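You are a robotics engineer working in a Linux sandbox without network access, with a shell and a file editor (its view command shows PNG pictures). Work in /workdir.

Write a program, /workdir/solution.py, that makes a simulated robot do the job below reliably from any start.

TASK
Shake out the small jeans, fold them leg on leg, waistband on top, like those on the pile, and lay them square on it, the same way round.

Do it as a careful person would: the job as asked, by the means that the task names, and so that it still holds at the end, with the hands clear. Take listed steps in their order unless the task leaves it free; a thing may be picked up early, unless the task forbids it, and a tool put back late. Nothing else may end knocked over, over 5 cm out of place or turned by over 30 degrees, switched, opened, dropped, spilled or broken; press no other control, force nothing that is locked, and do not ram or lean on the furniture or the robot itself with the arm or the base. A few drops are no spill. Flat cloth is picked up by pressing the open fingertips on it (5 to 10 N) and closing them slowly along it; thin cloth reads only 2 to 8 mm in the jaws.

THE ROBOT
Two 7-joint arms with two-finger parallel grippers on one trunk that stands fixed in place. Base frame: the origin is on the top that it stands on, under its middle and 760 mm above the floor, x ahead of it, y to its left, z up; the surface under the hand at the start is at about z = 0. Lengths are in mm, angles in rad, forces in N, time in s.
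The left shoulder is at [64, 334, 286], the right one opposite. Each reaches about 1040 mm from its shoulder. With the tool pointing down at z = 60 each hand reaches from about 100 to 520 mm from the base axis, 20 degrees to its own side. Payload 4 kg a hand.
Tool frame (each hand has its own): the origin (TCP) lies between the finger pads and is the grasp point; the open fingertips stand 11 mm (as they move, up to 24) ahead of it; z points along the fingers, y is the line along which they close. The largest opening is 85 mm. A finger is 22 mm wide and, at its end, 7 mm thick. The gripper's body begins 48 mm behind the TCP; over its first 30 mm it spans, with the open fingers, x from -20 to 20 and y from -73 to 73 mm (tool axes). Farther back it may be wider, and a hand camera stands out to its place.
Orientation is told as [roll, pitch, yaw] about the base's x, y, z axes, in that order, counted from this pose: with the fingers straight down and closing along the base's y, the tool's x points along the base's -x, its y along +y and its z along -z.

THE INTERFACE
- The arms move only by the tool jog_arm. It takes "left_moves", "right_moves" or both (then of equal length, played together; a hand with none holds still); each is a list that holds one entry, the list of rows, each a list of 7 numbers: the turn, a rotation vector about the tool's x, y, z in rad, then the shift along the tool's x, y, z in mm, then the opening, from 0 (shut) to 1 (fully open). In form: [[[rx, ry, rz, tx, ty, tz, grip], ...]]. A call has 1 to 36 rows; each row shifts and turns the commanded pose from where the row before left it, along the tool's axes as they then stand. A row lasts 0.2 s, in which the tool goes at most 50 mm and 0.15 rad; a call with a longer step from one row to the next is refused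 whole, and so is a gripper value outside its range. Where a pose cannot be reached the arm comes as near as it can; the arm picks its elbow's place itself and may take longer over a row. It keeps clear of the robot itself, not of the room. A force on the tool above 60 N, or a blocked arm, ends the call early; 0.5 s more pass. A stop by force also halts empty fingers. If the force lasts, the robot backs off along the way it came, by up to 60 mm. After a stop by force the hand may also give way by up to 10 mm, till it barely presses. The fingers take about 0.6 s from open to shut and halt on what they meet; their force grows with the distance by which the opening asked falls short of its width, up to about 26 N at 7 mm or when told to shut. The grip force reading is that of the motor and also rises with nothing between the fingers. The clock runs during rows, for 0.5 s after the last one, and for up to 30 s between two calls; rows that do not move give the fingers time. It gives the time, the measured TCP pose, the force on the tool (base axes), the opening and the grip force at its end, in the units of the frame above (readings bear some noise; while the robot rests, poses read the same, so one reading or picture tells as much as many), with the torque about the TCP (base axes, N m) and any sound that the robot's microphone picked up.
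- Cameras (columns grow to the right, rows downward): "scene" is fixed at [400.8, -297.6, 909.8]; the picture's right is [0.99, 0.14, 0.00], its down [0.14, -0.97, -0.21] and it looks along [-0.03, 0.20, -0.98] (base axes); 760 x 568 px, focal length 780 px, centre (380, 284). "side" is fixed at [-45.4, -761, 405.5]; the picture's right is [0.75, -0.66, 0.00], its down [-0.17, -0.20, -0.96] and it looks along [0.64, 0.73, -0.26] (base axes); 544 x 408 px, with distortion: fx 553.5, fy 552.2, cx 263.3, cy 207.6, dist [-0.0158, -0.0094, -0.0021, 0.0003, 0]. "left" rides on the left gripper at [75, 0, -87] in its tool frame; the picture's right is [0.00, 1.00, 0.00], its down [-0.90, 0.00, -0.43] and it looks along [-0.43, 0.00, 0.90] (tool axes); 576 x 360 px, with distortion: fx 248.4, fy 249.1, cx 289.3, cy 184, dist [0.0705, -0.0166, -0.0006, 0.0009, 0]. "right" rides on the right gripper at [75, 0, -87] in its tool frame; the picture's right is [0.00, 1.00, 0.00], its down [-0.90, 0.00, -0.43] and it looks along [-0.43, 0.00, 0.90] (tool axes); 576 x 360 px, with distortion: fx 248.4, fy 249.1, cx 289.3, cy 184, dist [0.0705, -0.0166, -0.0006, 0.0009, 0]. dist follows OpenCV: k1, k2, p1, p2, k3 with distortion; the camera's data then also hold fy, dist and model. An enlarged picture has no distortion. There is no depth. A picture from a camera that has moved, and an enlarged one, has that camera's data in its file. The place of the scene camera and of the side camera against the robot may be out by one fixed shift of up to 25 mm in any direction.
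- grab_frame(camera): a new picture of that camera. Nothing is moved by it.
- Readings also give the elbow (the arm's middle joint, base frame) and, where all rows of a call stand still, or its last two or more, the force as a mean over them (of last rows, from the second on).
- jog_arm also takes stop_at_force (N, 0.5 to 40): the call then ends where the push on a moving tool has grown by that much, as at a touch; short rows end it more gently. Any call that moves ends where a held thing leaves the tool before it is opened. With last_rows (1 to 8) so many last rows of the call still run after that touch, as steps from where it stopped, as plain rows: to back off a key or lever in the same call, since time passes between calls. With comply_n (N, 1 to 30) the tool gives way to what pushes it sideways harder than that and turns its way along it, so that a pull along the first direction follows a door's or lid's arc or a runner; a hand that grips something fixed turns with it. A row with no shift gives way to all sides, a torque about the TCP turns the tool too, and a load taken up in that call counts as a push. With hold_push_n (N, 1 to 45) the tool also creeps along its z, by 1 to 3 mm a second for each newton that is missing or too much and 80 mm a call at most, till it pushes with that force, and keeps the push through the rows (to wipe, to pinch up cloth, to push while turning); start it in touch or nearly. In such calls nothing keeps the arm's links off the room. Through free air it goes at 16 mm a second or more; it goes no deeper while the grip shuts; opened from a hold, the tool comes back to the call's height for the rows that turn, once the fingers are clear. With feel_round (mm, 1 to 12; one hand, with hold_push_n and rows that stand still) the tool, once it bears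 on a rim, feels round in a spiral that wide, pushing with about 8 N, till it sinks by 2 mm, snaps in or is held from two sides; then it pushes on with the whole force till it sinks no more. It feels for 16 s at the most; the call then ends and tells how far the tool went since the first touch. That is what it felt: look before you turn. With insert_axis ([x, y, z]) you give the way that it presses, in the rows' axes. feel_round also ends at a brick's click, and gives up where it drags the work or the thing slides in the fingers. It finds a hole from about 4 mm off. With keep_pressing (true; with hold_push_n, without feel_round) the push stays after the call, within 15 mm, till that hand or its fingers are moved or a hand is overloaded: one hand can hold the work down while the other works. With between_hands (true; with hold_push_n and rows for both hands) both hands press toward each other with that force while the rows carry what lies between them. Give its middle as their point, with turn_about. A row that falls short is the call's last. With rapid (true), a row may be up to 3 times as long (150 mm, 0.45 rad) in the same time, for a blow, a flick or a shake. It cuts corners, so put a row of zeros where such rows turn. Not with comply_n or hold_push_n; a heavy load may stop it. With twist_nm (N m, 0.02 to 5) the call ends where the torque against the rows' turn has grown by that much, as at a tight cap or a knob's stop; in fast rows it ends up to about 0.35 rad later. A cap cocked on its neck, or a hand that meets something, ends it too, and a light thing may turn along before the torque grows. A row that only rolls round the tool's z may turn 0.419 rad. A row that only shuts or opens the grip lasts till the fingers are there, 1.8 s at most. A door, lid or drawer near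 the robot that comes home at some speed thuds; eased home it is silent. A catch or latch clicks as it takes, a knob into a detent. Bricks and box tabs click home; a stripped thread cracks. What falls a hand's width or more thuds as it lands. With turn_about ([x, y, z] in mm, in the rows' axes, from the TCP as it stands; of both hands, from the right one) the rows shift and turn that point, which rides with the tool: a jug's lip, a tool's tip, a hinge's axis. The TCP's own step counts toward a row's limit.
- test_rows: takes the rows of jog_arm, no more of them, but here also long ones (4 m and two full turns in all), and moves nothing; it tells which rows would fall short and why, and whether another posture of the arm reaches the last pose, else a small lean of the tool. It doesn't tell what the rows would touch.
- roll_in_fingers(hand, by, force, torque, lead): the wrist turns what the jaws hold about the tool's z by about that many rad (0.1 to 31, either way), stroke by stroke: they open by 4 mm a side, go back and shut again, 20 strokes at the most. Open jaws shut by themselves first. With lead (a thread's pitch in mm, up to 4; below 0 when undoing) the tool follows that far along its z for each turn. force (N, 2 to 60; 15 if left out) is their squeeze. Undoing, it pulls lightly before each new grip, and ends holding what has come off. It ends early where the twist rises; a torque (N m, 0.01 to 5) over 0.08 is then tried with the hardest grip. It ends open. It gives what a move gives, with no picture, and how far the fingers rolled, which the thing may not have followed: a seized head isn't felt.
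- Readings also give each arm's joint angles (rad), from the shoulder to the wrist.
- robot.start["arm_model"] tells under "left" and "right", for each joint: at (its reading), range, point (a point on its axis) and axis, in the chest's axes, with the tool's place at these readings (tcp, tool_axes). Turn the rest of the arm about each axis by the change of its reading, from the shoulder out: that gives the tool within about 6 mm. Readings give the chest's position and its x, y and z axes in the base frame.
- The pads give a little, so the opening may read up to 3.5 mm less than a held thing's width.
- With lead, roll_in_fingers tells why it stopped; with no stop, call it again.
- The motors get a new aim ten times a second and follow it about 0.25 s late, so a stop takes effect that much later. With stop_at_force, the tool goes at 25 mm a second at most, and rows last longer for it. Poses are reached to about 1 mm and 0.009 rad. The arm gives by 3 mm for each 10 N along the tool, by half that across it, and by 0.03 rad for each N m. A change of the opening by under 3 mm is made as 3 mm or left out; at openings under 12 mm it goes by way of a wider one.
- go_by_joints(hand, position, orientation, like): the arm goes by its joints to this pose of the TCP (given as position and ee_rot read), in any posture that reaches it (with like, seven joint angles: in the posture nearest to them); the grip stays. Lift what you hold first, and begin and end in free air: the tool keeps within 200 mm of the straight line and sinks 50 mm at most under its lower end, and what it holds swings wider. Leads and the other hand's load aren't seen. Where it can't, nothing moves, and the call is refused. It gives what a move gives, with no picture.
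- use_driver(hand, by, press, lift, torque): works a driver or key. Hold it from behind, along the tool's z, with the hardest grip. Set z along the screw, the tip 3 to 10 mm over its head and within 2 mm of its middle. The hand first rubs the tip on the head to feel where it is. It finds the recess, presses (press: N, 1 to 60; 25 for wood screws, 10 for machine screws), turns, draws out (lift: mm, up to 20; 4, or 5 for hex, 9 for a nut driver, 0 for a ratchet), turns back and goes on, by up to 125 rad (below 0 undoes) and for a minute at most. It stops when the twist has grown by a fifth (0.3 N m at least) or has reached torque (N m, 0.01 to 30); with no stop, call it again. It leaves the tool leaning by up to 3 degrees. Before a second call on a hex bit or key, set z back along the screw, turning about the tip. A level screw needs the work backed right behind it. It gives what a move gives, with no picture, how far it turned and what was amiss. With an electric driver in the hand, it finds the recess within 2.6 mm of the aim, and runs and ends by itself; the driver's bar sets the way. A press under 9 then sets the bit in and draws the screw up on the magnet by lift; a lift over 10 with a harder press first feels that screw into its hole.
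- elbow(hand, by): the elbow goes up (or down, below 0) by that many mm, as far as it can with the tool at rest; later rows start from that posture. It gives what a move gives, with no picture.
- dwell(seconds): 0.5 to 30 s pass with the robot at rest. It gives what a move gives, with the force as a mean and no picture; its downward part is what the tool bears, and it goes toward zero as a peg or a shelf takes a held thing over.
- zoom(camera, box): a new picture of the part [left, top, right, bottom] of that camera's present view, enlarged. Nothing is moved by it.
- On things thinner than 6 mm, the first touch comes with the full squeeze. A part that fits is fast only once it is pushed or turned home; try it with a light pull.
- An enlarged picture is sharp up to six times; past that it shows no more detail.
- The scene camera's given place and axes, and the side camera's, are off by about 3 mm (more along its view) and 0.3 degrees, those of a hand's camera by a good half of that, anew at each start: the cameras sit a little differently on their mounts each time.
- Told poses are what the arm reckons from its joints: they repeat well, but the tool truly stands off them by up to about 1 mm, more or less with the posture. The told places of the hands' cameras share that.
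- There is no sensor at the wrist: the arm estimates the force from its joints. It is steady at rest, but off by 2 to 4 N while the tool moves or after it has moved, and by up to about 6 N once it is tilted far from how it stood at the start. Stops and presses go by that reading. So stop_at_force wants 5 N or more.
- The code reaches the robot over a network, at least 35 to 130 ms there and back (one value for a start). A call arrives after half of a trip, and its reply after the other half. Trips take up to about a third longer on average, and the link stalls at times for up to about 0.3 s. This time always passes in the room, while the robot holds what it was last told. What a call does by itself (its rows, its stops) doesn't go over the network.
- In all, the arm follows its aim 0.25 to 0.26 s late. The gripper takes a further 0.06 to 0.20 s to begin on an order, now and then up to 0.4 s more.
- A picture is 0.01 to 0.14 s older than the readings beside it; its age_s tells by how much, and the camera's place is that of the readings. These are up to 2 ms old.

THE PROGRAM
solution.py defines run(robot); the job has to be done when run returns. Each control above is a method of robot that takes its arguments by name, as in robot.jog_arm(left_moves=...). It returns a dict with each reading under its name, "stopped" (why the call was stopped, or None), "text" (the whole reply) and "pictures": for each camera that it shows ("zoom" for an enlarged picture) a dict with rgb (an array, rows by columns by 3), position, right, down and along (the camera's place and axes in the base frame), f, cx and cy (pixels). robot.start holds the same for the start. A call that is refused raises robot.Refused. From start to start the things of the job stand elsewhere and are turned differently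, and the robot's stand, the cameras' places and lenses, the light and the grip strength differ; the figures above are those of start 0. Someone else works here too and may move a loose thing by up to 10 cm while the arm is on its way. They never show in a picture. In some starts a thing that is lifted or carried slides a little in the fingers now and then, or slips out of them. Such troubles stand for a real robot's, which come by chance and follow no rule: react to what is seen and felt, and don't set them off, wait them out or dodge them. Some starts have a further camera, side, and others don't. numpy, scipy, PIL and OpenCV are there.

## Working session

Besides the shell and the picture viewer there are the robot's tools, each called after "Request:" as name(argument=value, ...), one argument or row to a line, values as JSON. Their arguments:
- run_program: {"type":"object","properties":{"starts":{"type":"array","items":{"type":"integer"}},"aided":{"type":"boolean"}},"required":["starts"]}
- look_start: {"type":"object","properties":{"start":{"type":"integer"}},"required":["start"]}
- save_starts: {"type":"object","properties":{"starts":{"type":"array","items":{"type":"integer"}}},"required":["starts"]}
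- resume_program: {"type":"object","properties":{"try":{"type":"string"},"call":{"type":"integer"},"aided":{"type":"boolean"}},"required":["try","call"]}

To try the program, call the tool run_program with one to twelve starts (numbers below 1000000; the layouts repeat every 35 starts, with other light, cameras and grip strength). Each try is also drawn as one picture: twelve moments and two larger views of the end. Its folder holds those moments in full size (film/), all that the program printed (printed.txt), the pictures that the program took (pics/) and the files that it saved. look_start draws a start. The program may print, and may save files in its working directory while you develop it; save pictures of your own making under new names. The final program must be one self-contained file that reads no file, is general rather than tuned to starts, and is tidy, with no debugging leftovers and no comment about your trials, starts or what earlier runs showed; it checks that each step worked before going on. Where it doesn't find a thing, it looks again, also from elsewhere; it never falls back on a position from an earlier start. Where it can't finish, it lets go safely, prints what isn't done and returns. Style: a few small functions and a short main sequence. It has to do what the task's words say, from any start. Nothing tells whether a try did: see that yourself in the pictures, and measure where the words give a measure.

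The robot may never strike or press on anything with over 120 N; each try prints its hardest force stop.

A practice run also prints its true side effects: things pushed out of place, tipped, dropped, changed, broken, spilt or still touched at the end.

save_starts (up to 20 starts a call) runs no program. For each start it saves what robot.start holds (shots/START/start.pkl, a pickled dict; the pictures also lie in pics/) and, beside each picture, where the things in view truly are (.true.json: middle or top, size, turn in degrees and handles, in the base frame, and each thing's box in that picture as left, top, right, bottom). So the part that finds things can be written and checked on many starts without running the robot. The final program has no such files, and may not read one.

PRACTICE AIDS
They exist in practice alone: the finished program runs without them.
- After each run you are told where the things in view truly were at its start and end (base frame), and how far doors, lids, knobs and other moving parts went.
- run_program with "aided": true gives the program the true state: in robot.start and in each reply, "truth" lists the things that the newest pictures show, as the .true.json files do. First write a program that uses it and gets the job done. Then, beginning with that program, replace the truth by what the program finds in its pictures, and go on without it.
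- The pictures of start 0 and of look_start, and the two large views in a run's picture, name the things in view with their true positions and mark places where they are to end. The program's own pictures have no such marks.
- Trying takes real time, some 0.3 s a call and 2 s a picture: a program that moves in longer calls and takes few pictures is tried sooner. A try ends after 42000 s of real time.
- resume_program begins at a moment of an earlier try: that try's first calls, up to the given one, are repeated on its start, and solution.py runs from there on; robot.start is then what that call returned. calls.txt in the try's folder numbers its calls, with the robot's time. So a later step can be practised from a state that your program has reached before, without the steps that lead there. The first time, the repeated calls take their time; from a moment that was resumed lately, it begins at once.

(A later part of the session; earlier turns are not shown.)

Request:
run_program(
  starts=[3,10,15,16,19,24,27,28,31,33,13,34],
  aided=true,
)

```text
start 3: the program ran to its end; ended at 82 s after 34 calls; force stops 4, the hardest at 82 N; side effects: kid jeans is still touched; picture: runs/007_start3/film.png
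truly, at the start (base frame, mm): small blue jeans middle [449.0, -60.0, 27.0], its own corners (two of the hem, then the upper outer ends) [[464.0, -216.0, 19.0], [515.0, -113.0, 24.0], [519.0, 15.0, 10.0], [452.0, -82.0, 6.0]], the middle of its top edge [443.0, -19.0, 2.0], 26% lying open; folded small jeans middle [275.0, 414.0, 40.0], turned 91.0 degrees; folded small jeans middle [281.0, 418.0, 13.0], turned 89.0 degrees
truly, at the end (base frame, mm): small blue jeans middle [282.0, 24.0, 16.0], its own corners (two of the hem, then the upper outer ends) [[324.0, -116.0, 13.0], [227.0, 98.0, 10.0], [393.0, 91.0, 14.0], [363.0, 43.0, 1.0]], the middle of its top edge [312.0, 94.0, 2.0], 32% lying open; folded small jeans middle [275.0, 414.0, 40.0], turned 91.0 degrees; folded small jeans middle [281.0, 418.0, 13.0], turned 89.0 degrees; pair of jeans middle [106.0, 159.0, -315.0], its own corners (two of the hem, then the upper outer ends) [[56.0, 484.0, -314.0], [-42.0, 683.0, -300.0], [-80.0, -384.0, -313.0], [364.0, -332.0, -311.0]], the middle of its top edge [143.0, -360.0, -318.0], 78% lying open
,-0.2,2.3,0.1,0.6,0.7] 
#20 [55.1s/2199] drop l:[260,112,120] w51.1 F[-0.5,-0.3,2.1] q[0.4,0.3,-0.6,2.2,0.3,0.6,0.4] r:[260,-138,119] w50.7 F[-0.1,0.7,-1.7] q[0.6,0.3,-0.2,2.3,0.1,0.6,0.7] 
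#21 [56.8s/2240] look l:[352,156,380] w85.1 F[-0.8,1.2,0.2] q[0.0,-0.3,-0.4,1.9,-0.2,1.1,0.2] r:[340,-250,381] w84.7 F[-0.4,0.3,-1.0] q[0.3,-0.4,0.0,2.0,0.0,1.1,-0.0] 
    T {'centre': [245,22,20],'corners': [[155,237,18],[233,-231,10],[355,-146,16],[219,231,6]],'top_z': 71,'own_corners': [[298,-143,14],[173,108,11],[292,176,12],[328,65,1]],'lies_open': 0.34,'neck': [261,105,2]}
#25 [59.3s/2257] over l:[301,158,181] w55.3 F[0.3,-0.3,1.1] q[0.1,0.1,-0.6,2.2,0.1,0.7,0.4] r:[311,16,181] w54.7 F[0.7,-1.3,0.6] q[0.7,0.4,-0.4,1.8,0.3,0.9,0.4] stopped in row 6 (right hand): the force on the tool passed its limit  !!right hand out of reach, approached as far as the arm can:row 6 (row 6: the arm would meet the other arm; short by 23.0 mm and 0.087 rad)
#26 [62.1s/2292] down l:[285,150,56] w55.3 F[1.7,0.7,0.0] q[0.0,0.5,-0.5,2.4,0.4,0.2,0.3] r:[308,32,61] w54.7 F[1.3,-0.5,1.3] q[0.4,0.8,-0.9,2.0,1.0,0.7,0.0] stopped in row 4 (right hand): the force on the tool passed its limit  !!left hand out of reach, approached as far as the arm can:row 4 (row 4: the arm would meet the other arm; short by 11.0 mm and 0.017 rad)
#27 [73.1s/2693] pinch l:[283,148,37] w4.0 F[-0.8,2.9,6.8] q[0.2,0.6,-0.4,2.4,0.5,0.1,0.2] r:[308,31,36] w7.2 F[-2.6,-1.7,6.9] q[0.4,0.9,-0.8,1.9,1.0,0.7,0.0] 
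#28 [76.9s/2810] lift3 l:[279,145,130] w3.6 F[-0.6,0.5,0.0] q[-0.4,0.6,-1.4,2.3,0.8,0.7,-0.2] r:[307,32,124] w4.8 F[1.5,-1.7,-2.4] q[0.3,0.7,-1.0,1.9,0.8,0.9,0.2] stopped in row 3 (right hand): the force on the tool passed its limit  !!right hand out of reach, approached as far as the arm can:row 2 (row 2: the arm would meet the other arm; short by 14.0 mm and 0.0 rad)
#29 [79.3s/2877] shake l:[278,146,29] w3.6 F[0.3,0.5,9.8] q[0.0,0.7,-0.7,2.4,1.4,0.3,-0.7] r:[307,34,37] w4.8 F[-1.3,-3.2,10.2] q[0.5,0.8,-0.8,2.0,1.1,0.7,-0.0] stopped in row 2 (left hand): the force on the tool passed its limit a
    T {'centre': [282,24,16],'corners': [[217,226,17],[251,-199,10],[377,-122,14],[319,209,10]],'top_z': 73,'own_corners': [[324,-116,13],[227,98,10],[393,91,14],[363,43,1]],'lies_open': 0.32,'neck': [312,94,2]}
    T {'centre': [282,24,16],'corners': [[217,226,17],[251,-199,10],[377,-122,14],[319,209,10]],'top_z': 73,'own_corners': [[324,-116,13],[227,98,10],[393,91,14],[363,43,1]],'lies_open': 0.32,'neck': [312,94,2]}

start 10: the program ran to its end; ended at 83 s after 35 calls; force stops 0; side effects: kid jeans is still touched; picture: runs/007_start10/film.png
truly, at the start (base frame, mm): small blue jeans middle [456.0, -16.0, 27.0], its own corners (two of the hem, then the upper outer ends) [[489.0, -169.0, 19.0], [528.0, -62.0, 24.0], [518.0, 66.0, 10.0], [462.0, -37.0, 6.0]], the middle of its top edge [446.0, 24.0, 2.0], 26% lying open; folded small jeans middle [275.0, 414.0, 40.0], turned 91.0 degrees; folded small jeans middle [281.0, 418.0, 13.0], turned 89.0 degrees
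truly, at the end (base frame, mm): small blue jeans middle [280.0, 2.0, 32.0], its own corners (two of the hem, then the upper outer ends) [[296.0, -149.0, 18.0], [277.0, 97.0, 52.0], [372.0, 132.0, 5.0], [391.0, 39.0, 88.0]], the middle of its top edge [361.0, 60.0, 51.0], 32% lying open; folded small jeans middle [275.0, 414.0, 40.0], turned 91.0 degrees; folded small jeans middle [281.0, 418.0, 13.0], turned 89.0 degrees
545,-10,571],'corners': [[500,133,688],[524,-216,802],[550,-212,785],[609,141,690]],'top_z': 808,'own_corners': [[544,-216,789],[557,77,772],[577,86,308],[533,-7,274]],'lies_open': 0.2,'neck': [490,61,311]}
#20 [58.5s/2279] lay l:[263,110,119] w6.8 F[-1.0,-1.4,-0.6] q[0.4,0.4,-0.6,2.2,0.3,0.6,0.4] r:[259,-142,120] w4.3 F[2.6,-1.1,2.3] q[0.5,0.3,-0.3,2.3,0.2,0.6,0.6] 
#21 [60.6s/2324] drop l:[264,110,118] w50.9 F[-0.6,0.2,0.5] q[0.4,0.4,-0.6,2.2,0.3,0.6,0.4] r:[260,-141,119] w50.9 F[1.7,-0.5,1.3] q[0.5,0.3,-0.3,2.3,0.2,0.6,0.6] 
#22 [62.2s/2332] look l:[350,156,380] w84.8 F[0.7,-1.3,-0.5] q[0.0,-0.3,-0.4,1.9,-0.2,1.0,0.2] r:[341,-250,380] w85.2 F[-0.7,0.7,-1.0] q[0.2,-0.4,-0.1,2.0,-0.1,1.1,0.1] 
    T {'centre': [279,11,27],'corners': [[141,118,22],[245,-233,11],[371,-152,30],[307,204,4]],'top_z': 116,'own_corners': [[288,-154,18],[266,127,75],[359,166,11],[394,44,1]],'lies_open': 0.33,'neck': [341,91,3]}
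#26 [68.6s/2351] over l:[330,211,142] w54.8 F[0.8,-0.7,-0.1] q[2.6,-0.7,1.7,2.2,0.9,1.1,-0.2] r:[365,16,127] w55.2 F[1.8,-1.1,0.2] q[0.5,0.6,-0.6,1.7,0.4,0.9,0.7] stopped in row 6 (left hand): the arm was blocked (hand on the other a
#27 [70.0s/2375] down l:[338,197,57] w54.8 F[-0.1,-0.4,0.4] q[2.7,-0.9,1.9,2.3,1.2,0.9,-0.4] r:[372,11,46] w55.2 F[2.1,-1.0,1.5] q[0.5,0.8,-0.5,1.8,0.4,0.7,0.6] stopped in row 3 (left hand): the arm was blocked (hand on the other a
#28 [75.3s/2530] pinch l:[338,198,38] w0.0 F[-0.4,1.9,4.8] q[2.8,-0.9,2.0,2.3,1.3,0.9,-0.4] r:[371,11,33] w7.6 F[1.9,-5.1,5.1] q[0.5,0.8,-0.5,1.8,0.5,0.7,0.6] 
#29 [76.8s/2568] lift3 l:[331,202,142] w0.0 F[1.3,-0.1,0.1] q[2.6,-0.8,1.6,2.2,0.9,1.1,-0.2] r:[357,4,132] w4.3 F[1.6,-1.0,1.0] q[0.4,0.6,-0.6,1.7,0.3,0.9,0.7] stopped in row 3 (left hand): the arm was blocked (hand on the other a !!left hand out of reach, approached as far as the arm can:row 2 (row 2: the arm would meet the other arm; short by 10.0 mm and 0.0 rad)
#30 [80.1s/2641] shake l:[331,203,141] w0.0 F[-0.6,0.4,1.0] q[2.6,-0.8,1.6,2.2,0.9,1.2,-0.2] r:[357,5,132] w4.3 F[1.0,-1.1,-0.2] q[0.5,0.6,-0.5,1.7,0.3,1.0,0.7] 
    T {'centre': [280,2,31],'corners': [[137,111,24],[237,-225,11],[376,-168,23],[308,204,4]],'top_z': 126,'own_corners': [[296,-149,18],[277,97,52],[372,132,5],[391,39,88]],'lies_open': 0.32,'neck': [361,60,51]}
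    T {'centre': [280,2,32],'corners': [[137,111,24],[237,-225,11],[376,-168,23],[308,204,4]],'top_z': 126,'own_corners': [[296,-149,18],[277,97,52],[372,132,5],[391,39,88]],'lies_open': 0.32,'neck': [361,60,51]}

start 15: the program ran to its end; ended at 98 s after 34 calls; force stops 0; side effects: kid jeans is still touched; picture: runs/007_start15/film.png
truly, at the start (base frame, mm): small blue jeans middle [448.0, -47.0, 27.0], its own corners (two of the hem, then the upper outer ends) [[433.0, -203.0, 19.0], [502.0, -113.0, 24.0], [532.0, 12.0, 10.0], [447.0, -69.0, 6.0]], the middle of its top edge [451.0, -6.0, 2.0], 26% lying open; folded small jeans middle [275.0, 414.0, 40.0], turned 91.0 degrees; folded small jeans middle [282.0, 418.0, 13.0], turned 89.0 degrees
truly, at the end (base frame, mm): small blue jeans middle [468.0, -71.0, 458.0], its own corners (two of the hem, then the upper outer ends) [[462.0, -153.0, 102.0], [499.0, -31.0, 129.0], [480.0, 4.0, 744.0], [474.0, -149.0, 753.0]], the middle of its top edge [475.0, -75.0, 734.0], 9% lying open
t2 l:[527,91,794] w8.4 F[0.3,0.7,1.1] q[0.2,0.1,-0.3,0.6,0.1,1.4,1.1] r:[526,-210,800] w4.4 F[0.5,0.1,0.3] q[0.3,0.1,0.1,0.6,-0.0,1.5,1.3] 
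#16 [51.9s/1950] shake l:[526,91,795] w8.4 F[1.5,0.7,0.7] q[0.2,0.1,-0.3,0.6,0.1,1.3,1.1] r:[526,-211,800] w4.4 F[1.7,0.4,-1.5] q[0.4,0.1,0.2,0.6,-0.0,1.5,1.3] 
    T {'centre': [540,-30,501],'corners': [[486,139,432],[513,-208,754],[560,-222,784],[581,109,765]],'top_z': 806,'own_corners': [[551,-219,785],[550,77,782],[525,130,176],[580,-86,145]],'lies_open': 0.16,'neck': [559,22,160]}
#19 [57.2s/2193] lay l:[261,108,120] w8.4 F[-1.7,-1.1,-1.4] q[0.5,0.3,-0.4,2.2,0.2,0.6,0.5] r:[260,-141,120] w4.4 F[1.0,0.2,0.0] q[0.6,0.3,-0.2,2.3,0.1,0.6,0.7] 
#20 [59.2s/2246] drop l:[260,110,120] w51.1 F[-0.3,-1.8,-1.2] q[0.5,0.3,-0.5,2.2,0.2,0.6,0.5] r:[260,-140,120] w51.1 F[-0.9,-1.3,2.0] q[0.6,0.3,-0.2,2.3,0.1,0.6,0.7] 
#21 [60.9s/2252] look l:[350,155,381] w85.2 F[0.9,0.1,1.8] q[0.2,-0.3,-0.3,1.9,-0.1,1.0,0.1] r:[339,-250,380] w85.2 F[-0.1,-0.1,0.9] q[0.4,-0.4,0.1,2.0,0.0,1.1,-0.0] 
    T {'centre': [289,-33,16],'corners': [[160,142,13],[177,-189,6],[472,-154,17],[410,97,7]],'top_z': 59,'own_corners': [[310,-167,12],[267,106,16],[393,99,5],[498,-84,3]],'lies_open': 0.48,'neck': [474,4,6]}
#25 [63.2s/2263] over l:[393,82,139] w55.2 F[-3.7,15.5,4.5] q[0.3,0.5,-0.4,1.9,0.2,0.8,0.2] r:[481,-82,136] w55.2 F[2.6,-16.1,-3.5] q[0.3,0.6,-0.4,1.6,0.2,0.9,1.4] 
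#26 [64.4s/2278] down l:[391,84,32] w55.2 F[-3.8,22.9,6.8] q[0.4,0.7,-0.3,2.0,0.4,0.5,0.1] r:[479,-81,30] w55.2 F[2.4,-24.2,-3.7] q[0.3,0.8,-0.3,1.7,0.3,0.7,1.3] 
#27 [76.8s/2620] pinch l:[391,84,29] w6.8 F[-4.8,22.0,8.3] q[0.4,0.7,-0.3,2.0,0.4,0.5,0.1] r:[480,-79,27] w6.8 F[1.3,-23.7,7.6] q[0.3,0.8,-0.3,1.7,0.3,0.7,1.3] 
#28 [80.6s/2695] lift3 l:[459,-5,765] w6.4 F[0.5,-0.6,1.3] q[0.8,0.4,-0.4,0.1,0.5,1.8,0.9] r:[442,-134,774] w6.4 F[-0.3,1.6,-0.5] q[0.4,0.1,-0.4,0.5,0.4,1.8,1.1] 
#29 [95.3s/2967] shake l:[459,-5,765] w6.4 F[0.2,-0.3,1.1] q[0.8,0.4,-0.5,0.1,0.6,1.8,0.9] r:[441,-134,774] w6.4 F[-0.5,0.3,-0.8] q[0.4,0.1,-0.4,0.4,0.4,1.8,1.0] 
    T {'centre': [467,-72,458],'corners': [[396,-70,726],[468,-202,589],[545,-13,461],[457,29,124]],'top_z': 781,'own_corners': [[455,-155,102],[497,-35,129],[480,4,744],[474,-149,753]],'lies_open': 09,'neck': [475,-75,733]}
    T {'centre': [468,-71,458],'corners': [[396,-70,726],[467,-202,588],[546,-11,461],[458,32,124]],'top_z': 781,'own_corners': [[462,-153,102],[498,-31,129],[480,4,744],[474,-149,753]],'lies_open': 09,'neck': [475,-75,733]}

start 16: the program ran to its end; ended at 90 s after 34 calls; force stops 1, the hardest at 73 N; side effects: none; picture: runs/007_start16/film.png
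truly, at the start (base frame, mm): small blue jeans middle [479.0, -65.0, 27.0], its own corners (two of the hem, then the upper outer ends) [[483.0, -221.0, 19.0], [541.0, -123.0, 24.0], [555.0, 5.0, 10.0], [481.0, -87.0, 6.0]], the middle of its top edge [477.0, -23.0, 2.0], 26% lying open; folded small jeans middle [275.0, 414.0, 40.0], turned 91.0 degrees; folded small jeans middle [281.0, 418.0, 13.0], turned 89.0 degrees
truly, at the end (base frame, mm): small blue jeans middle [260.0, 33.0, 24.0], its own corners (two of the hem, then the upper outer ends) [[346.0, -149.0, 9.0], [262.0, 106.0, 25.0], [291.0, 210.0, 8.0], [373.0, 100.0, 2.0]], the middle of its top edge [296.0, 132.0, 2.0], 32% lying open
566,91,318]],'lies_open': 0.24,'neck': [493,115,353]}
#19 [62.9s/2266] lay l:[264,112,121] w2.3 F[-0.6,1.5,2.3] q[0.3,0.4,-0.7,2.2,0.4,0.7,0.3] r:[263,-139,119] w5.6 F[-0.2,-0.8,-0.3] q[0.5,0.3,-0.3,2.3,0.2,0.6,0.7] 
#20 [65.4s/2336] drop l:[262,112,121] w51.2 F[-0.6,0.3,0.2] q[0.3,0.4,-0.7,2.2,0.4,0.7,0.3] r:[263,-140,119] w51.5 F[1.5,-0.5,-0.6] q[0.5,0.3,-0.3,2.3,0.2,0.6,0.7] 
#21 [67.0s/2362] look l:[350,157,380] w84.8 F[-0.6,-0.9,1.8] q[-0.1,-0.3,-0.5,1.9,-0.2,1.1,0.3] r:[340,-250,380] w85.1 F[1.2,0.7,-0.8] q[0.2,-0.4,-0.0,2.0,-0.0,1.1,0.0] 
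    T {'centre': [260,33,24],'corners': [[164,213,32],[228,-220,21],[346,-149,9],[324,196,27]],'top_z': 115,'own_corners': [[346,-149,9],[262,106,25],[291,210,8],[373,100,2]],'lies_open': 0.32,'neck': [296,132,2]}
#25 [69.4s/2375] over l:[280,179,140] w55.1 F[-0.8,35.6,8.2] q[-0.1,0.2,-0.7,2.3,0.1,0.6,0.2] r:[343,63,140] w55.1 F[2.7,-35.6,-7.5] q[0.5,0.7,-0.7,1.7,0.4,0.9,0.9]  !!right hand out of reach, approached as far as the arm can:row 7 (row 7: the arm would meet the other arm; short by 12.0 mm and 0.052 rad)
#26 [72.4s/2385] down l:[281,183,128] w55.1 F[3.4,5.1,1.9] q[-0.2,0.2,-0.7,2.4,0.1,0.5,0.3] r:[342,78,128] w55.1 F[2.2,1.7,-1.4] q[0.2,1.3,-1.6,1.7,1.3,1.4,0.3] stopped in row 2 (right hand): the force on the tool passed its limit  !!left hand out of reach, approached as far as the arm can:row 1 (row 1: the arm would meet the other arm; short by 14.0 mm and 0.017 rad) !!right hand out of reach, approached as far as the arm can:row 1 (row 1: the arm would meet the other arm; short by 18.0 mm and 0.017 rad)
#27 [75.2s/2394] pinch l:[278,183,124] w0.0 F[1.4,-0.3,3.0] q[-0.1,0.3,-0.7,2.4,0.2,0.5,0.1] r:[346,76,112] w0.0 F[0.2,1.3,1.4] q[0.2,1.3,-1.6,1.7,1.3,1.5,0.3] 
#28 [79.1s/2412] lift3 l:[449,63,770] w0.0 F[-0.9,0.1,1.4] q[0.1,0.1,-0.7,0.6,0.2,1.6,0.9] r:[451,-181,770] w0.0 F[1.2,-1.3,-0.1] q[-0.4,0.3,-2.0,0.5,1.1,1.9,0.9] 
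#29 [87.8s/2440] shake l:[448,62,770] w0.0 F[0.3,-0.7,-0.2] q[0.1,0.1,-0.7,0.6,0.2,1.5,0.9] r:[450,-182,770] w0.0 F[2.1,0.3,-0.5] q[-0.5,0.2,-1.9,0.6,0.9,1.8,0.9] 
    T {'centre': [260,33,24],'corners': [[164,213,32],[228,-220,21],[346,-149,9],[324,196,27]],'top_z': 115,'own_corners': [[346,-149,9],[262,106,25],[291,210,8],[373,100,2]],'lies_open': 0.32,'neck': [296,132,2]}
    T {'centre': [260,33,24],'corners': [[164,213,32],[228,-220,21],[346,-149,9],[324,196,27]],'top_z': 115,'own_corners': [[346,-149,9],[262,106,25],[291,210,8],[373,100,2]],'lies_open': 0.32,'neck': [296,132,2]}

start 19: the program ran to its end; ended at 78 s after 34 calls; force stops 0; side effects: kid jeans is still touched; picture: runs/007_start19/film.png
truly, at the start (base frame, mm): small blue jeans middle [454.0, -35.0, 27.0], its own corners (two of the hem, then the upper outer ends) [[437.0, -190.0, 19.0], [508.0, -101.0, 24.0], [539.0, 24.0, 10.0], [453.0, -57.0, 6.0]], the middle of its top edge [458.0, 6.0, 2.0], 26% lying open; folded small jeans middle [275.0, 414.0, 40.0], turned 91.0 degrees; folded small jeans middle [281.0, 418.0, 13.0], turned 89.0 degrees
truly, at the end (base frame, mm): small blue jeans middle [460.0, -173.0, 508.0], its own corners (two of the hem, then the upper outer ends) [[468.0, -202.0, 288.0], [463.0, -201.0, 134.0], [428.0, -39.0, 580.0], [490.0, -157.0, 747.0]], the middle of its top edge [448.0, -94.0, 702.0], 12% lying open
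ake l:[524,240,795] w8.9 F[0.8,0.1,-1.0] q[0.1,0.0,-0.1,0.6,0.0,1.5,1.4] r:[525,-360,800] w4.1 F[1.1,1.1,-2.7] q[0.3,0.0,0.3,0.6,-0.0,1.5,1.6] 
    T {'centre': [551,-19,510],'corners': [[529,275,786],[525,-360,800],[562,-374,787],[573,269,783]],'top_z': 810,'own_corners': [[554,-372,788],[553,235,780],[565,88,172],[617,-62,186]],'lies_open': 0.23,'neck': [551,-17,194]}
#19 [50.4s/1973] lay l:[260,110,120] w8.9 F[0.7,0.1,0.3] q[0.4,0.3,-0.5,2.2,0.3,0.6,0.4] r:[259,-142,121] w4.1 F[0.0,0.5,-0.6] q[0.5,0.3,-0.3,2.3,0.1,0.6,0.7] 
#20 [51.8s/2035] drop l:[260,110,120] w51.6 F[0.4,-0.3,-0.5] q[0.4,0.3,-0.5,2.2,0.3,0.6,0.4] r:[260,-141,120] w50.9 F[0.4,0.4,-0.6] q[0.5,0.3,-0.3,2.3,0.1,0.6,0.7] 
#21 [53.5s/2086] look l:[351,158,379] w85.2 F[-0.3,-1.0,0.7] q[0.1,-0.3,-0.3,1.9,-0.2,1.0,0.2] r:[339,-251,380] w84.7 F[0.4,-0.2,-0.9] q[0.2,-0.4,-0.0,2.0,-0.0,1.1,0.0] 
    T {'centre': [270,-23,21],'corners': [[174,139,6],[200,-203,14],[364,-222,9],[398,71,4]],'top_z': 91,'own_corners': [[296,-114,32],[287,99,46],[392,74,10],[378,-65,1]],'lies_open': 0.34,'neck': [346,14,2]}
#25 [56.8s/2119] over l:[359,98,138] w55.2 F[2.1,0.1,1.2] q[-0.0,0.5,-0.8,2.0,0.4,0.8,0.7] r:[352,-84,136] w54.7 F[1.5,-1.1,1.4] q[0.3,0.4,-0.4,2.0,0.1,0.7,0.7] stopped in row 5 (left hand): the arm was blocked (hand on the other a
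#26 [59.5s/2186] down l:[378,110,32] w55.2 F[0.7,-0.4,1.6] q[-0.1,0.9,-1.0,2.1,1.1,0.8,0.1] r:[365,-76,28] w55.2 F[1.6,-1.3,2.8] q[0.4,0.7,-0.3,2.0,0.3,0.4,0.5] stopped in row 3 (left hand): the arm was blocked (hand on the other a
#27 [62.6s/2290] pinch l:[379,111,24] w0.0 F[1.4,-0.5,2.6] q[-0.0,0.9,-1.0,2.0,1.1,0.8,0.0] r:[364,-76,32] w8.9 F[-1.8,0.2,6.7] q[0.4,0.7,-0.3,2.0,0.3,0.5,0.5] 
#28 [66.6s/2411] lift3 l:[453,66,769] w0.0 F[0.1,-1.1,0.8] q[-0.2,0.2,-1.5,0.6,0.7,1.6,0.7] r:[449,-185,766] w7.9 F[1.0,0.0,-1.5] q[0.2,-0.0,-0.1,0.6,-0.0,1.6,1.2] 
#29 [75.6s/2615] shake l:[453,66,769] w0.0 F[0.6,0.5,0.8] q[-0.2,0.3,-1.6,0.6,0.9,1.7,0.7] r:[448,-185,766] w7.9 F[0.8,0.0,-3.0] q[0.2,-0.0,-0.1,0.6,-0.0,1.6,1.2] 
    T {'centre': [461,-173,508],'corners': [[376,-121,509],[427,-294,677],[555,-196,322],[446,-38,582]],'top_z': 766,'own_corners': [[468,-202,288],[463,-200,134],[427,-39,580],[490,-157,747]],'lies_open': 0.12,'neck': [448,-94,702]}
    T {'centre': [461,-173,508],'corners': [[378,-111,512],[427,-294,677],[555,-196,322],[453,-40,588]],'top_z': 765,'own_corners': [[468,-202,288],[463,-201,134],[428,-39,580],[490,-157,747]],'lies_open': 0.12,'neck': [448,-94,702]}

start 24: the program ran to its end; ended at 97 s after 35 calls; force stops 0; side effects: kid jeans is still touched; picture: runs/007_start24/film.png
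truly, at the start (base frame, mm): small blue jeans middle [463.0, -43.0, 27.0], its own corners (two of the hem, then the upper outer ends) [[460.0, -199.0, 19.0], [522.0, -104.0, 24.0], [542.0, 22.0, 10.0], [464.0, -65.0, 6.0]], the middle of its top edge [463.0, -2.0, 2.0], 26% lying open; folded small jeans middle [275.0, 414.0, 40.0], turned 91.0 degrees; folded small jeans middle [281.0, 418.0, 13.0], turned 89.0 degrees
truly, at the end (base frame, mm): small blue jeans middle [446.0, -74.0, 554.0], its own corners (two of the hem, then the upper outer ends) [[445.0, -192.0, 141.0], [360.0, 111.0, 421.0], [473.0, -143.0, 582.0], [490.0, -210.0, 727.0]], the middle of its top edge [470.0, -165.0, 689.0], 20% lying open
,-0.6] q[0.3,-0.0,0.2,0.6,0.0,1.6,0.9] stopped in row 9 (left hand): the held thing left the tool; the comman
#17 [62.4s/2265] shake l:[518,106,542] w0.0 F[1.9,-1.3,1.2] q[0.3,0.1,-0.4,1.1,0.3,1.3,0.3] r:[472,-334,775] w4.0 F[0.2,1.2,-0.7] q[0.2,-0.0,0.2,0.6,0.0,1.6,0.9] 
    T {'centre': [511,-282,259],'corners': [[445,-430,130],[481,-456,235],[593,-53,10],[489,-19,16]],'top_z': 785,'own_corners': [[490,-345,749],[523,-90,4],[585,-282,30],[462,-435,123]],'lies_open': 0.22,'neck': [514,-348,77]}
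#20 [67.9s/2421] lay l:[259,110,120] w0.0 F[-0.4,0.4,1.3] q[0.3,0.4,-0.6,2.2,0.3,0.6,-0.3] r:[259,-141,120] w4.0 F[0.4,-0.5,1.8] q[0.5,0.3,-0.3,2.3,0.2,0.6,-0.0] 
#21 [69.1s/2449] drop l:[261,110,120] w51.5 F[-0.8,0.3,0.4] q[0.3,0.4,-0.6,2.2,0.3,0.6,-0.3] r:[260,-141,119] w50.8 F[-0.1,0.0,1.6] q[0.5,0.3,-0.3,2.3,0.2,0.6,-0.0] 
#22 [70.7s/2481] look l:[350,157,380] w85.2 F[1.0,-0.6,0.4] q[-0.0,-0.3,-0.4,1.9,-0.2,1.1,0.3] r:[341,-252,379] w84.9 F[0.7,0.2,0.6] q[0.2,-0.4,-0.0,2.0,-0.0,1.1,0.0] 
    T {'centre': [448,-243,15],'corners': [[236,-70,6],[455,-472,24],[643,-345,16],[583,-44,6]],'top_z': 62,'own_corners': [[272,-143,22],[523,-90,4],[597,-279,9],[510,-472,-1]],'lies_open': 0.55,'neck': [559,-392,1]}
#26 [74.4s/2507] over l:[578,-272,143] w55.2 F[0.6,-1.6,1.0] q[0.5,1.4,-0.8,0.3,-0.1,1.3,1.4] r:[498,-445,141] w54.9 F[-0.3,0.5,0.6] q[-0.2,0.5,0.1,1.7,-0.1,0.9,1.5] 
#27 [75.8s/2523] down l:[575,-273,31] w55.2 F[0.3,-0.5,0.5] q[0.5,1.6,-0.8,0.3,-0.1,1.2,1.6] r:[499,-444,31] w54.9 F[0.2,-0.5,2.4] q[-0.2,0.7,0.1,1.8,-0.1,0.6,1.5] 
#28 [85.7s/2779] pinch l:[572,-290,26] w5.3 F[3.3,1.0,8.2] q[0.5,1.6,-0.8,0.2,-0.1,1.3,1.6] r:[499,-445,29] w8.1 F[0.5,0.5,6.9] q[-0.2,0.7,0.1,1.8,-0.1,0.6,1.5] 
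#29 [90.5s/2881] lift3 l:[451,58,763] w4.7 F[-0.6,-0.3,0.2] q[0.4,0.1,-0.2,0.6,0.0,1.5,1.0] r:[449,-187,768] w6.8 F[0.5,0.6,-1.4] q[0.0,-0.0,-0.3,0.6,-0.0,1.7,1.2] 
#30 [95.0s/2982] shake l:[451,59,763] w4.7 F[0.9,-2.7,0.7] q[0.4,0.1,-0.2,0.6,0.0,1.5,1.0] r:[449,-186,768] w6.8 F[0.6,1.0,0.0] q[0.1,-0.0,-0.2,0.6,-0.0,1.7,1.2] 
    T {'centre': [464,-83,555],'corners': [[395,-221,174],[525,-198,595],[534,144,437],[452,94,688]],'top_z': 776,'own_corners': [[448,-221,143],[515,75,417],[472,-145,581],[491,-210,728]],'lies_open': 0.18,'neck': [470,-166,689]}
    T {'centre': [446,-73,553],'corners': [[394,-192,171],[531,-190,628],[528,98,663],[370,175,440]],'top_z': 776,'own_corners': [[446,-185,141],[370,105,418],[471,-142,582],[490,-210,727]],'lies_open': 0.2,'neck': [470,-164,689]}

start 27: the program ran to its end; ended at 85 s after 35 calls; force stops 2, the hardest at 65 N; side effects: none; picture: runs/007_start27/film.png
truly, at the start (base frame, mm): small blue jeans middle [422.0, -30.0, 27.0], its own corners (two of the hem, then the upper outer ends) [[428.0, -186.0, 19.0], [484.0, -87.0, 24.0], [497.0, 41.0, 10.0], [424.0, -52.0, 6.0]], the middle of its top edge [419.0, 12.0, 2.0], 26% lying open; folded small jeans middle [275.0, 414.0, 40.0], turned 91.0 degrees; folded small jeans middle [282.0, 418.0, 13.0], turned 89.0 degrees
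truly, at the end (base frame, mm): small blue jeans middle [254.0, 30.0, 23.0], its own corners (two of the hem, then the upper outer ends) [[303.0, -154.0, 15.0], [209.0, 105.0, 39.0], [322.0, 144.0, 8.0], [370.0, 78.0, 1.0]], the middle of its top edge [299.0, 43.0, 1.0], 35% lying open; folded small jeans middle [275.0, 414.0, 40.0], turned 91.0 degrees; folded small jeans middle [282.0, 418.0, 13.0], turned 89.0 degrees
0.2] r:[339,-249,381] w85.3 F[1.4,2.1,0.6] q[0.3,-0.4,0.0,2.0,0.0,1.1,-0.0] 
    T {'centre': [254,30,23],'corners': [[150,-168,20],[262,-225,10],[396,103,23],[173,241,10]],'top_z': 87,'own_corners': [[303,-154,15],[209,105,39],[322,144,8],[370,78,1]],'lies_open': 0.35,'neck': [299,43,1]}
#26 [71.7s/2387] over l:[308,123,163] w55.1 F[1.9,37.6,11.4] q[0.0,0.2,-0.7,2.2,0.1,0.6,0.1] r:[335,3,164] w55.1 F[0.3,-33.8,-9.3] q[0.6,0.4,-0.4,1.9,0.2,0.8,0.9]  !!left hand out of reach, approached as far as the arm can:row 7 (row 7: the arm would meet the other arm; short by 22.0 mm and 0.052 rad) !!right hand out of reach, approached as far as the arm can:row 7 (row 7: the arm would meet the other arm; short by 58.0 mm and 0.279 rad)
#27 [74.8s/2398] down l:[288,122,154] w55.1 F[2.2,2.0,0.4] q[-0.0,0.2,-0.7,2.3,0.0,0.5,0.2] r:[351,11,171] w55.1 F[-0.8,2.3,1.6] q[0.0,0.9,-1.5,1.9,1.1,1.2,0.2] stopped in row 2 (left hand): the force on the tool passed its limit a !!left hand out of reach, approached as far as the arm can:row 1 (row 1: the arm would meet the other arm; short by 21.0 mm and 0.035 rad) !!right hand out of reach, approached as far as the arm can:row 1 (row 1: the arm would meet the other arm; short by 19.0 mm and 0.035 rad)
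#28 [77.8s/2407] pinch l:[288,125,144] w0.0 F[2.2,4.4,-1.0] q[0.0,0.3,-0.7,2.3,0.1,0.5,0.1] r:[352,8,160] w0.0 F[-2.5,-2.1,3.4] q[0.1,0.9,-1.4,1.9,1.1,1.2,0.1] 
#29 [79.0s/2413] lift3 l:[294,129,142] w0.0 F[1.3,1.2,1.1] q[-0.0,0.3,-0.7,2.3,0.0,0.5,0.2] r:[350,31,155] w0.0 F[0.4,1.6,2.2] q[0.0,1.0,-1.4,1.8,1.1,1.1,0.2] stopped in row 3 (left hand): the force on the tool passed its limit a !!left hand out of reach, approached as far as the arm can:row 2 (row 2: the arm would meet the other arm; short by 8.0 mm and 0.052 rad) !!right hand out of reach, approached as far as the arm can:row 2 (row 2: the arm would meet the other arm; short by 26.0 mm and 0.052 rad)
#30 [82.3s/2427] shake l:[293,131,142] w0.0 F[-1.6,-0.3,0.0] q[0.1,0.3,-0.6,2.3,0.1,0.6,0.1] r:[351,30,153] w0.0 F[0.6,1.6,1.4] q[0.1,1.0,-1.4,1.8,1.1,1.2,0.2] 
    T {'centre': [254,30,23],'corners': [[150,-168,20],[262,-225,10],[396,103,23],[173,241,10]],'top_z': 87,'own_corners': [[303,-154,15],[209,105,39],[322,144,8],[370,78,1]],'lies_open': 0.35,'neck': [299,43,1]}
    T {'centre': [254,30,23],'corners': [[150,-168,20],[262,-225,10],[396,103,23],[173,241,10]],'top_z': 87,'own_corners': [[303,-154,15],[209,105,39],[322,144,8],[370,78,1]],'lies_open': 0.35,'neck': [299,43,1]}

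start 28: the program ran to its end; ended at 81 s after 34 calls; force stops 3, the hardest at 124 N; side effects: kid jeans is still touched; picture: runs/007_start28/film.png
truly, at the start (base frame, mm): small blue jeans middle [463.0, -60.0, 27.0], its own corners (two of the hem, then the upper outer ends) [[474.0, -215.0, 19.0], [527.0, -115.0, 24.0], [536.0, 13.0, 10.0], [465.0, -81.0, 6.0]], the middle of its top edge [459.0, -18.0, 2.0], 26% lying open; folded small jeans middle [275.0, 414.0, 40.0], turned 91.0 degrees; folded small jeans middle [281.0, 418.0, 13.0], turned 89.0 degrees
truly, at the end (base frame, mm): small blue jeans middle [263.0, 23.0, 20.0], its own corners (two of the hem, then the upper outer ends) [[321.0, -158.0, 11.0], [280.0, 51.0, 34.0], [302.0, 211.0, 6.0], [354.0, 119.0, 2.0]], the middle of its top edge [280.0, 143.0, 2.0], 27% lying open; folded small jeans middle [275.0, 414.0, 40.0], turned 91.0 degrees; folded small jeans middle [281.0, 418.0, 13.0], turned 89.0 degrees; pair of jeans middle [106.0, 159.0, -315.0], its own corners (two of the hem, then the upper outer ends) [[56.0, 484.0, -314.0], [-42.0, 683.0, -300.0], [-80.0, -384.0, -313.0], [364.0, -332.0, -311.0]], the middle of its top edge [143.0, -360.0, -318.0], 78% lying open
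3] r:[338,-251,379] w85.0 F[0.4,0.6,0.2] q[0.2,-0.4,-0.1,2.0,-0.1,1.1,0.1] 
    T {'centre': [260,21,25],'corners': [[144,160,9],[210,-202,26],[326,-155,34],[310,210,3]],'top_z': 122,'own_corners': [[321,-158,11],[272,48,46],[304,210,9],[353,117,1]],'lies_open': 0.27,'neck': [282,142,2]}
#25 [61.9s/2197] over l:[304,172,142] w55.0 F[0.9,-0.5,-0.5] q[-0.2,0.2,-0.7,2.4,-0.0,0.5,0.6] r:[332,53,149] w55.4 F[0.3,0.2,0.0] q[0.5,0.6,-0.6,1.7,0.4,0.9,0.6] stopped in row 7 (right hand): the arm was blocked (hand on the other  !!right hand out of reach, approached as far as the arm can:row 7 (row 7: the arm would meet the other arm; short by 37.0 mm and 0.157 rad)
#26 [63.2s/2221] down l:[291,184,74] w55.0 F[2.2,1.8,-1.5] q[-0.0,0.4,-0.5,2.5,0.3,0.2,0.3] r:[328,62,74] w55.4 F[0.2,0.4,0.9] q[0.6,0.7,-0.6,1.8,0.5,0.7,0.6] stopped in row 3 (left hand): the force on the tool passed its limit a !!left hand out of reach, approached as far as the arm can:row 3 (row 3: the arm would meet the other arm; short by 25.0 mm and 0.052 rad) !!right hand out of reach, approached as far as the arm can:row 3 (row 3: the arm would meet the other arm; short by 45.0 mm and 0.052 rad)
#27 [70.7s/2441] pinch l:[291,180,33] w0.0 F[2.0,2.8,5.5] q[0.2,0.5,-0.3,2.5,0.4,0.1,0.2] r:[328,62,33] w0.0 F[1.5,-3.0,6.1] q[0.6,0.8,-0.5,1.8,0.6,0.7,0.6] 
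#28 [75.9s/2582] lift3 l:[288,188,109] w0.0 F[2.3,-1.4,-2.2] q[-0.5,0.5,-1.1,2.4,0.6,0.5,0.1] r:[324,85,105] w0.0 F[4.8,-0.7,1.2] q[0.2,1.2,-1.5,1.8,1.3,1.3,0.1] stopped in row 3 (left hand): the force on the tool passed its limit a !!left hand out of reach, approached as far as the arm can:row 2 (row 2: the arm would meet the other arm; short by 12.0 mm and 0.017 rad) !!right hand out of reach, approached as far as the arm can:row 2 (row 2: the arm would meet the other arm; short by 34.0 mm and 0.017 rad)
#29 [78.1s/2635] shake l:[287,196,29] w0.0 F[1.4,0.8,17.5] q[0.3,0.5,-0.1,2.5,1.1,-0.1,-0.3] r:[323,82,35] w0.0 F[-0.5,-0.8,7.5] q[0.2,1.3,-1.4,1.8,1.4,1.2,0.0] stopped in row 1 (left hand): the force on the tool passed its limit a
    T {'centre': [263,23,20],'corners': [[144,163,11],[210,-202,25],[326,-156,34],[309,214,1]],'top_z': 64,'own_corners': [[321,-158,11],[280,52,34],[302,212,6],[354,119,2]],'lies_open': 0.27,'neck': [280,144,2]}
    T {'centre': [263,23,20],'corners': [[145,163,11],[210,-202,26],[326,-156,34],[309,212,2]],'top_z': 64,'own_corners': [[321,-158,11],[280,51,34],[302,211,6],[354,119,2]],'lies_open': 0.27,'neck': [280,143,2]}

start 31: the program ran to its end; ended at 82 s after 34 calls; force stops 0; side effects: none; picture: runs/007_start31/film.png
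truly, at the start (base frame, mm): small blue jeans middle [490.0, -39.0, 27.0], its own corners (two of the hem, then the upper outer ends) [[490.0, -195.0, 19.0], [550.0, -99.0, 24.0], [568.0, 28.0, 10.0], [491.0, -61.0, 6.0]], the middle of its top edge [489.0, 2.0, 2.0], 26% lying open; folded small jeans middle [275.0, 414.0, 40.0], turned 91.0 degrees; folded small jeans middle [281.0, 418.0, 13.0], turned 89.0 degrees
truly, at the end (base frame, mm): small blue jeans middle [266.0, 29.0, 21.0], its own corners (two of the hem, then the upper outer ends) [[289.0, -181.0, 18.0], [196.0, 108.0, 22.0], [327.0, 197.0, 8.0], [399.0, 90.0, 2.0]], the middle of its top edge [326.0, 117.0, 3.0], 35% lying open
'corners': [[472,205,665],[529,-297,759],[548,-296,786],[602,200,672]],'top_z': 805,'own_corners': [[544,-290,788],[552,138,772],[571,181,331],[608,62,306]],'lies_open': 0.23,'neck': [549,101,334]}
#19 [54.0s/2160] lay l:[259,113,120] w5.2 F[0.4,-0.6,-1.4] q[0.4,0.3,-0.5,2.2,0.3,0.6,0.4] r:[259,-141,120] w4.4 F[-0.4,-1.5,1.2] q[0.5,0.3,-0.3,2.3,0.2,0.6,0.6] 
#20 [56.0s/2239] drop l:[259,114,120] w51.2 F[0.6,-1.9,-0.7] q[0.4,0.3,-0.5,2.2,0.3,0.6,0.5] r:[260,-141,120] w51.2 F[-0.5,-0.7,0.3] q[0.5,0.3,-0.3,2.3,0.2,0.6,0.6] 
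#21 [58.2s/2296] look l:[351,157,380] w85.2 F[1.0,-1.7,0.7] q[0.1,-0.3,-0.3,1.9,-0.2,1.0,0.2] r:[341,-250,379] w85.2 F[0.5,0.4,1.3] q[0.1,-0.4,-0.1,2.0,-0.1,1.1,0.1] 
    T {'centre': [266,29,21],'corners': [[130,194,6],[223,-201,25],[314,-188,36],[363,183,27]],'top_z': 72,'own_corners': [[289,-181,18],[196,108,22],[327,197,8],[399,90,2]],'lies_open': 0.35,'neck': [326,117,3]}
#25 [61.1s/2307] over l:[311,166,139] w55.2 F[7.3,48.1,5.2] q[-0.2,0.3,-0.8,2.3,0.2,0.6,0.2] r:[370,60,139] w55.2 F[-5.4,-47.5,-4.1] q[0.4,0.7,-0.7,1.6,0.5,1.0,0.9] 
#26 [64.3s/2315] down l:[316,167,129] w55.2 F[1.1,-2.7,-0.9] q[-0.3,0.4,-0.8,2.3,0.2,0.5,0.2] r:[379,63,129] w55.2 F[2.8,-2.0,0.5] q[0.2,1.4,-1.9,1.6,1.5,1.7,0.3] stopped in row 2 (left hand): the arm was blocked (hand on the other a !!left hand out of reach, approached as far as the arm can:row 1 (row 1: the arm would meet the other arm; short by 14.0 mm and 0.017 rad) !!right hand out of reach, approached as far as the arm can:row 1 (row 1: the arm would meet the other arm; short by 19.0 mm and 0.017 rad)
#27 [67.1s/2323] pinch l:[316,168,113] w0.0 F[2.2,0.5,0.1] q[-0.1,0.4,-0.7,2.3,0.3,0.5,0.1] r:[378,64,111] w0.0 F[-1.1,-4.3,0.9] q[0.2,1.5,-1.8,1.6,1.5,1.7,0.3] 
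#28 [71.0s/2335] lift3 l:[449,57,770] w0.0 F[1.9,3.0,-0.5] q[0.1,0.1,-0.9,0.6,0.3,1.6,0.9] r:[448,-176,773] w0.0 F[0.4,0.4,-0.6] q[-0.4,0.3,-1.9,0.5,1.1,1.8,0.9] 
#29 [79.4s/2359] shake l:[448,57,770] w0.0 F[1.9,0.2,0.8] q[0.1,0.1,-0.7,0.6,0.3,1.6,0.9] r:[448,-176,773] w0.0 F[0.0,-0.7,-0.4] q[-0.5,0.3,-1.9,0.5,1.0,1.8,0.9] 
    T {'centre': [266,29,21],'corners': [[130,194,6],[223,-201,25],[314,-188,36],[363,183,27]],'top_z': 72,'own_corners': [[289,-181,18],[196,108,22],[327,197,8],[399,90,2]],'lies_open': 0.35,'neck': [326,117,3]}
    T {'centre': [266,29,21],'corners': [[130,194,6],[223,-201,25],[314,-188,36],[363,183,27]],'top_z': 72,'own_corners': [[289,-181,18],[196,108,22],[327,197,8],[399,90,2]],'lies_open': 0.35,'neck': [326,117,3]}

start 33: the program ran to its end; ended at 80 s after 35 calls; force stops 1, the hardest at 68 N; side effects: none; picture: runs/007_start33/film.png
truly, at the start (base frame, mm): small blue jeans middle [466.0, -29.0, 27.0], its own corners (two of the hem, then the upper outer ends) [[494.0, -182.0, 19.0], [536.0, -77.0, 24.0], [531.0, 52.0, 10.0], [471.0, -50.0, 6.0]], the middle of its top edge [458.0, 12.0, 2.0], 26% lying open; folded small jeans middle [275.0, 414.0, 40.0], turned 91.0 degrees; folded small jeans middle [281.0, 418.0, 13.0], turned 89.0 degrees
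truly, at the end (base frame, mm): small blue jeans middle [246.0, 26.0, 22.0], its own corners (two of the hem, then the upper outer ends) [[329.0, -174.0, 11.0], [206.0, 124.0, 23.0], [301.0, 205.0, 11.0], [335.0, 124.0, 2.0]], the middle of its top edge [268.0, 145.0, 2.0], 28% lying open; folded small jeans middle [275.0, 414.0, 40.0], turned 91.0 degrees; folded small jeans middle [281.0, 418.0, 13.0], turned 89.0 degrees
[0.4,0.3,-0.4,2.3,0.2,0.6,0.6] 
#22 [64.0s/2383] look l:[351,157,380] w85.2 F[-0.2,0.0,0.4] q[-0.1,-0.3,-0.4,1.9,-0.2,1.1,0.2] r:[340,-252,380] w85.2 F[-1.1,-1.0,0.6] q[0.0,-0.4,-0.1,2.0,-0.1,1.1,0.2] 
    T {'centre': [246,26,22],'corners': [[128,120,9],[226,-217,13],[332,-171,18],[308,204,5]],'top_z': 61,'own_corners': [[329,-174,11],[207,124,23],[301,205,11],[335,124,2]],'lies_open': 0.28,'neck': [268,145,2]}
#26 [66.1s/2409] over l:[297,182,160] w55.2 F[-2.5,35.9,6.8] q[-0.0,0.1,-0.6,2.3,0.0,0.6,0.5] r:[312,55,161] w55.2 F[2.6,-36.7,-5.6] q[0.5,0.6,-0.8,1.8,0.5,0.9,0.3]  !!left hand out of reach, approached as far as the arm can:row 6 (row 6: the arm would meet the other arm; short by 21.0 mm and 0.07 rad) !!right hand out of reach, approached as far as the arm can:row 6 (row 6: the arm would meet the other arm; short by 54.0 mm and 0.209 rad)
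#27 [67.9s/2415] down l:[280,149,158] w55.2 F[1.5,0.4,0.5] q[-0.4,0.3,-1.1,2.3,0.2,0.6,0.3] r:[311,15,175] w55.2 F[-1.0,-0.8,1.0] q[0.5,0.5,-0.8,1.8,0.6,1.0,0.3] stopped in row 1 (right hand): the arm was blocked (hand on the other  !!left hand out of reach, approached as far as the arm can:row 1 (row 1: the arm would meet the other arm; short by 11.0 mm and 0.017 rad) !!right hand out of reach, approached as far as the arm can:row 1 (row 1: the arm would meet the other arm; short by 30.0 mm and 0.035 rad)
#28 [70.9s/2424] pinch l:[280,149,148] w0.0 F[0.8,1.6,2.2] q[-0.3,0.3,-1.0,2.3,0.3,0.6,0.2] r:[312,12,163] w0.0 F[-0.9,-2.2,-0.2] q[0.5,0.6,-0.8,1.8,0.6,1.0,0.3] 
#29 [73.3s/2436] lift3 l:[280,179,145] w0.0 F[1.4,-0.3,0.0] q[-0.7,0.6,-1.5,2.3,0.7,0.7,-0.2] r:[302,52,153] w0.0 F[1.6,-1.4,0.3] q[0.5,0.6,-0.8,1.8,0.6,0.9,0.3] stopped in row 3 (left hand): the force on the tool passed its limit a !!right hand out of reach, approached as far as the arm can:row 2 (row 2: the arm would meet the other arm; short by 47.0 mm and 0.035 rad)
#30 [77.8s/2453] shake l:[280,180,145] w0.0 F[-0.1,-1.0,0.6] q[-0.6,0.7,-1.6,2.3,0.9,0.9,-0.4] r:[301,50,152] w0.0 F[0.1,-0.3,1.2] q[0.5,0.6,-0.8,1.8,0.6,1.0,0.3] 
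    T {'centre': [246,26,22],'corners': [[128,119,9],[226,-217,13],[332,-171,18],[308,204,5]],'top_z': 62,'own_corners': [[329,-174,11],[206,124,23],[301,205,11],[335,124,2]],'lies_open': 0.28,'neck': [268,145,2]}
    T {'centre': [246,26,22],'corners': [[128,119,9],[226,-217,13],[332,-171,18],[308,204,5]],'top_z': 62,'own_corners': [[329,-174,11],[206,124,23],[301,205,11],[335,124,2]],'lies_open': 0.28,'neck': [268,145,2]}

start 13: the program ran to its end; ended at 84 s after 35 calls; force stops 1, the hardest at 75 N; side effects: none; picture: runs/007_start13/film.png
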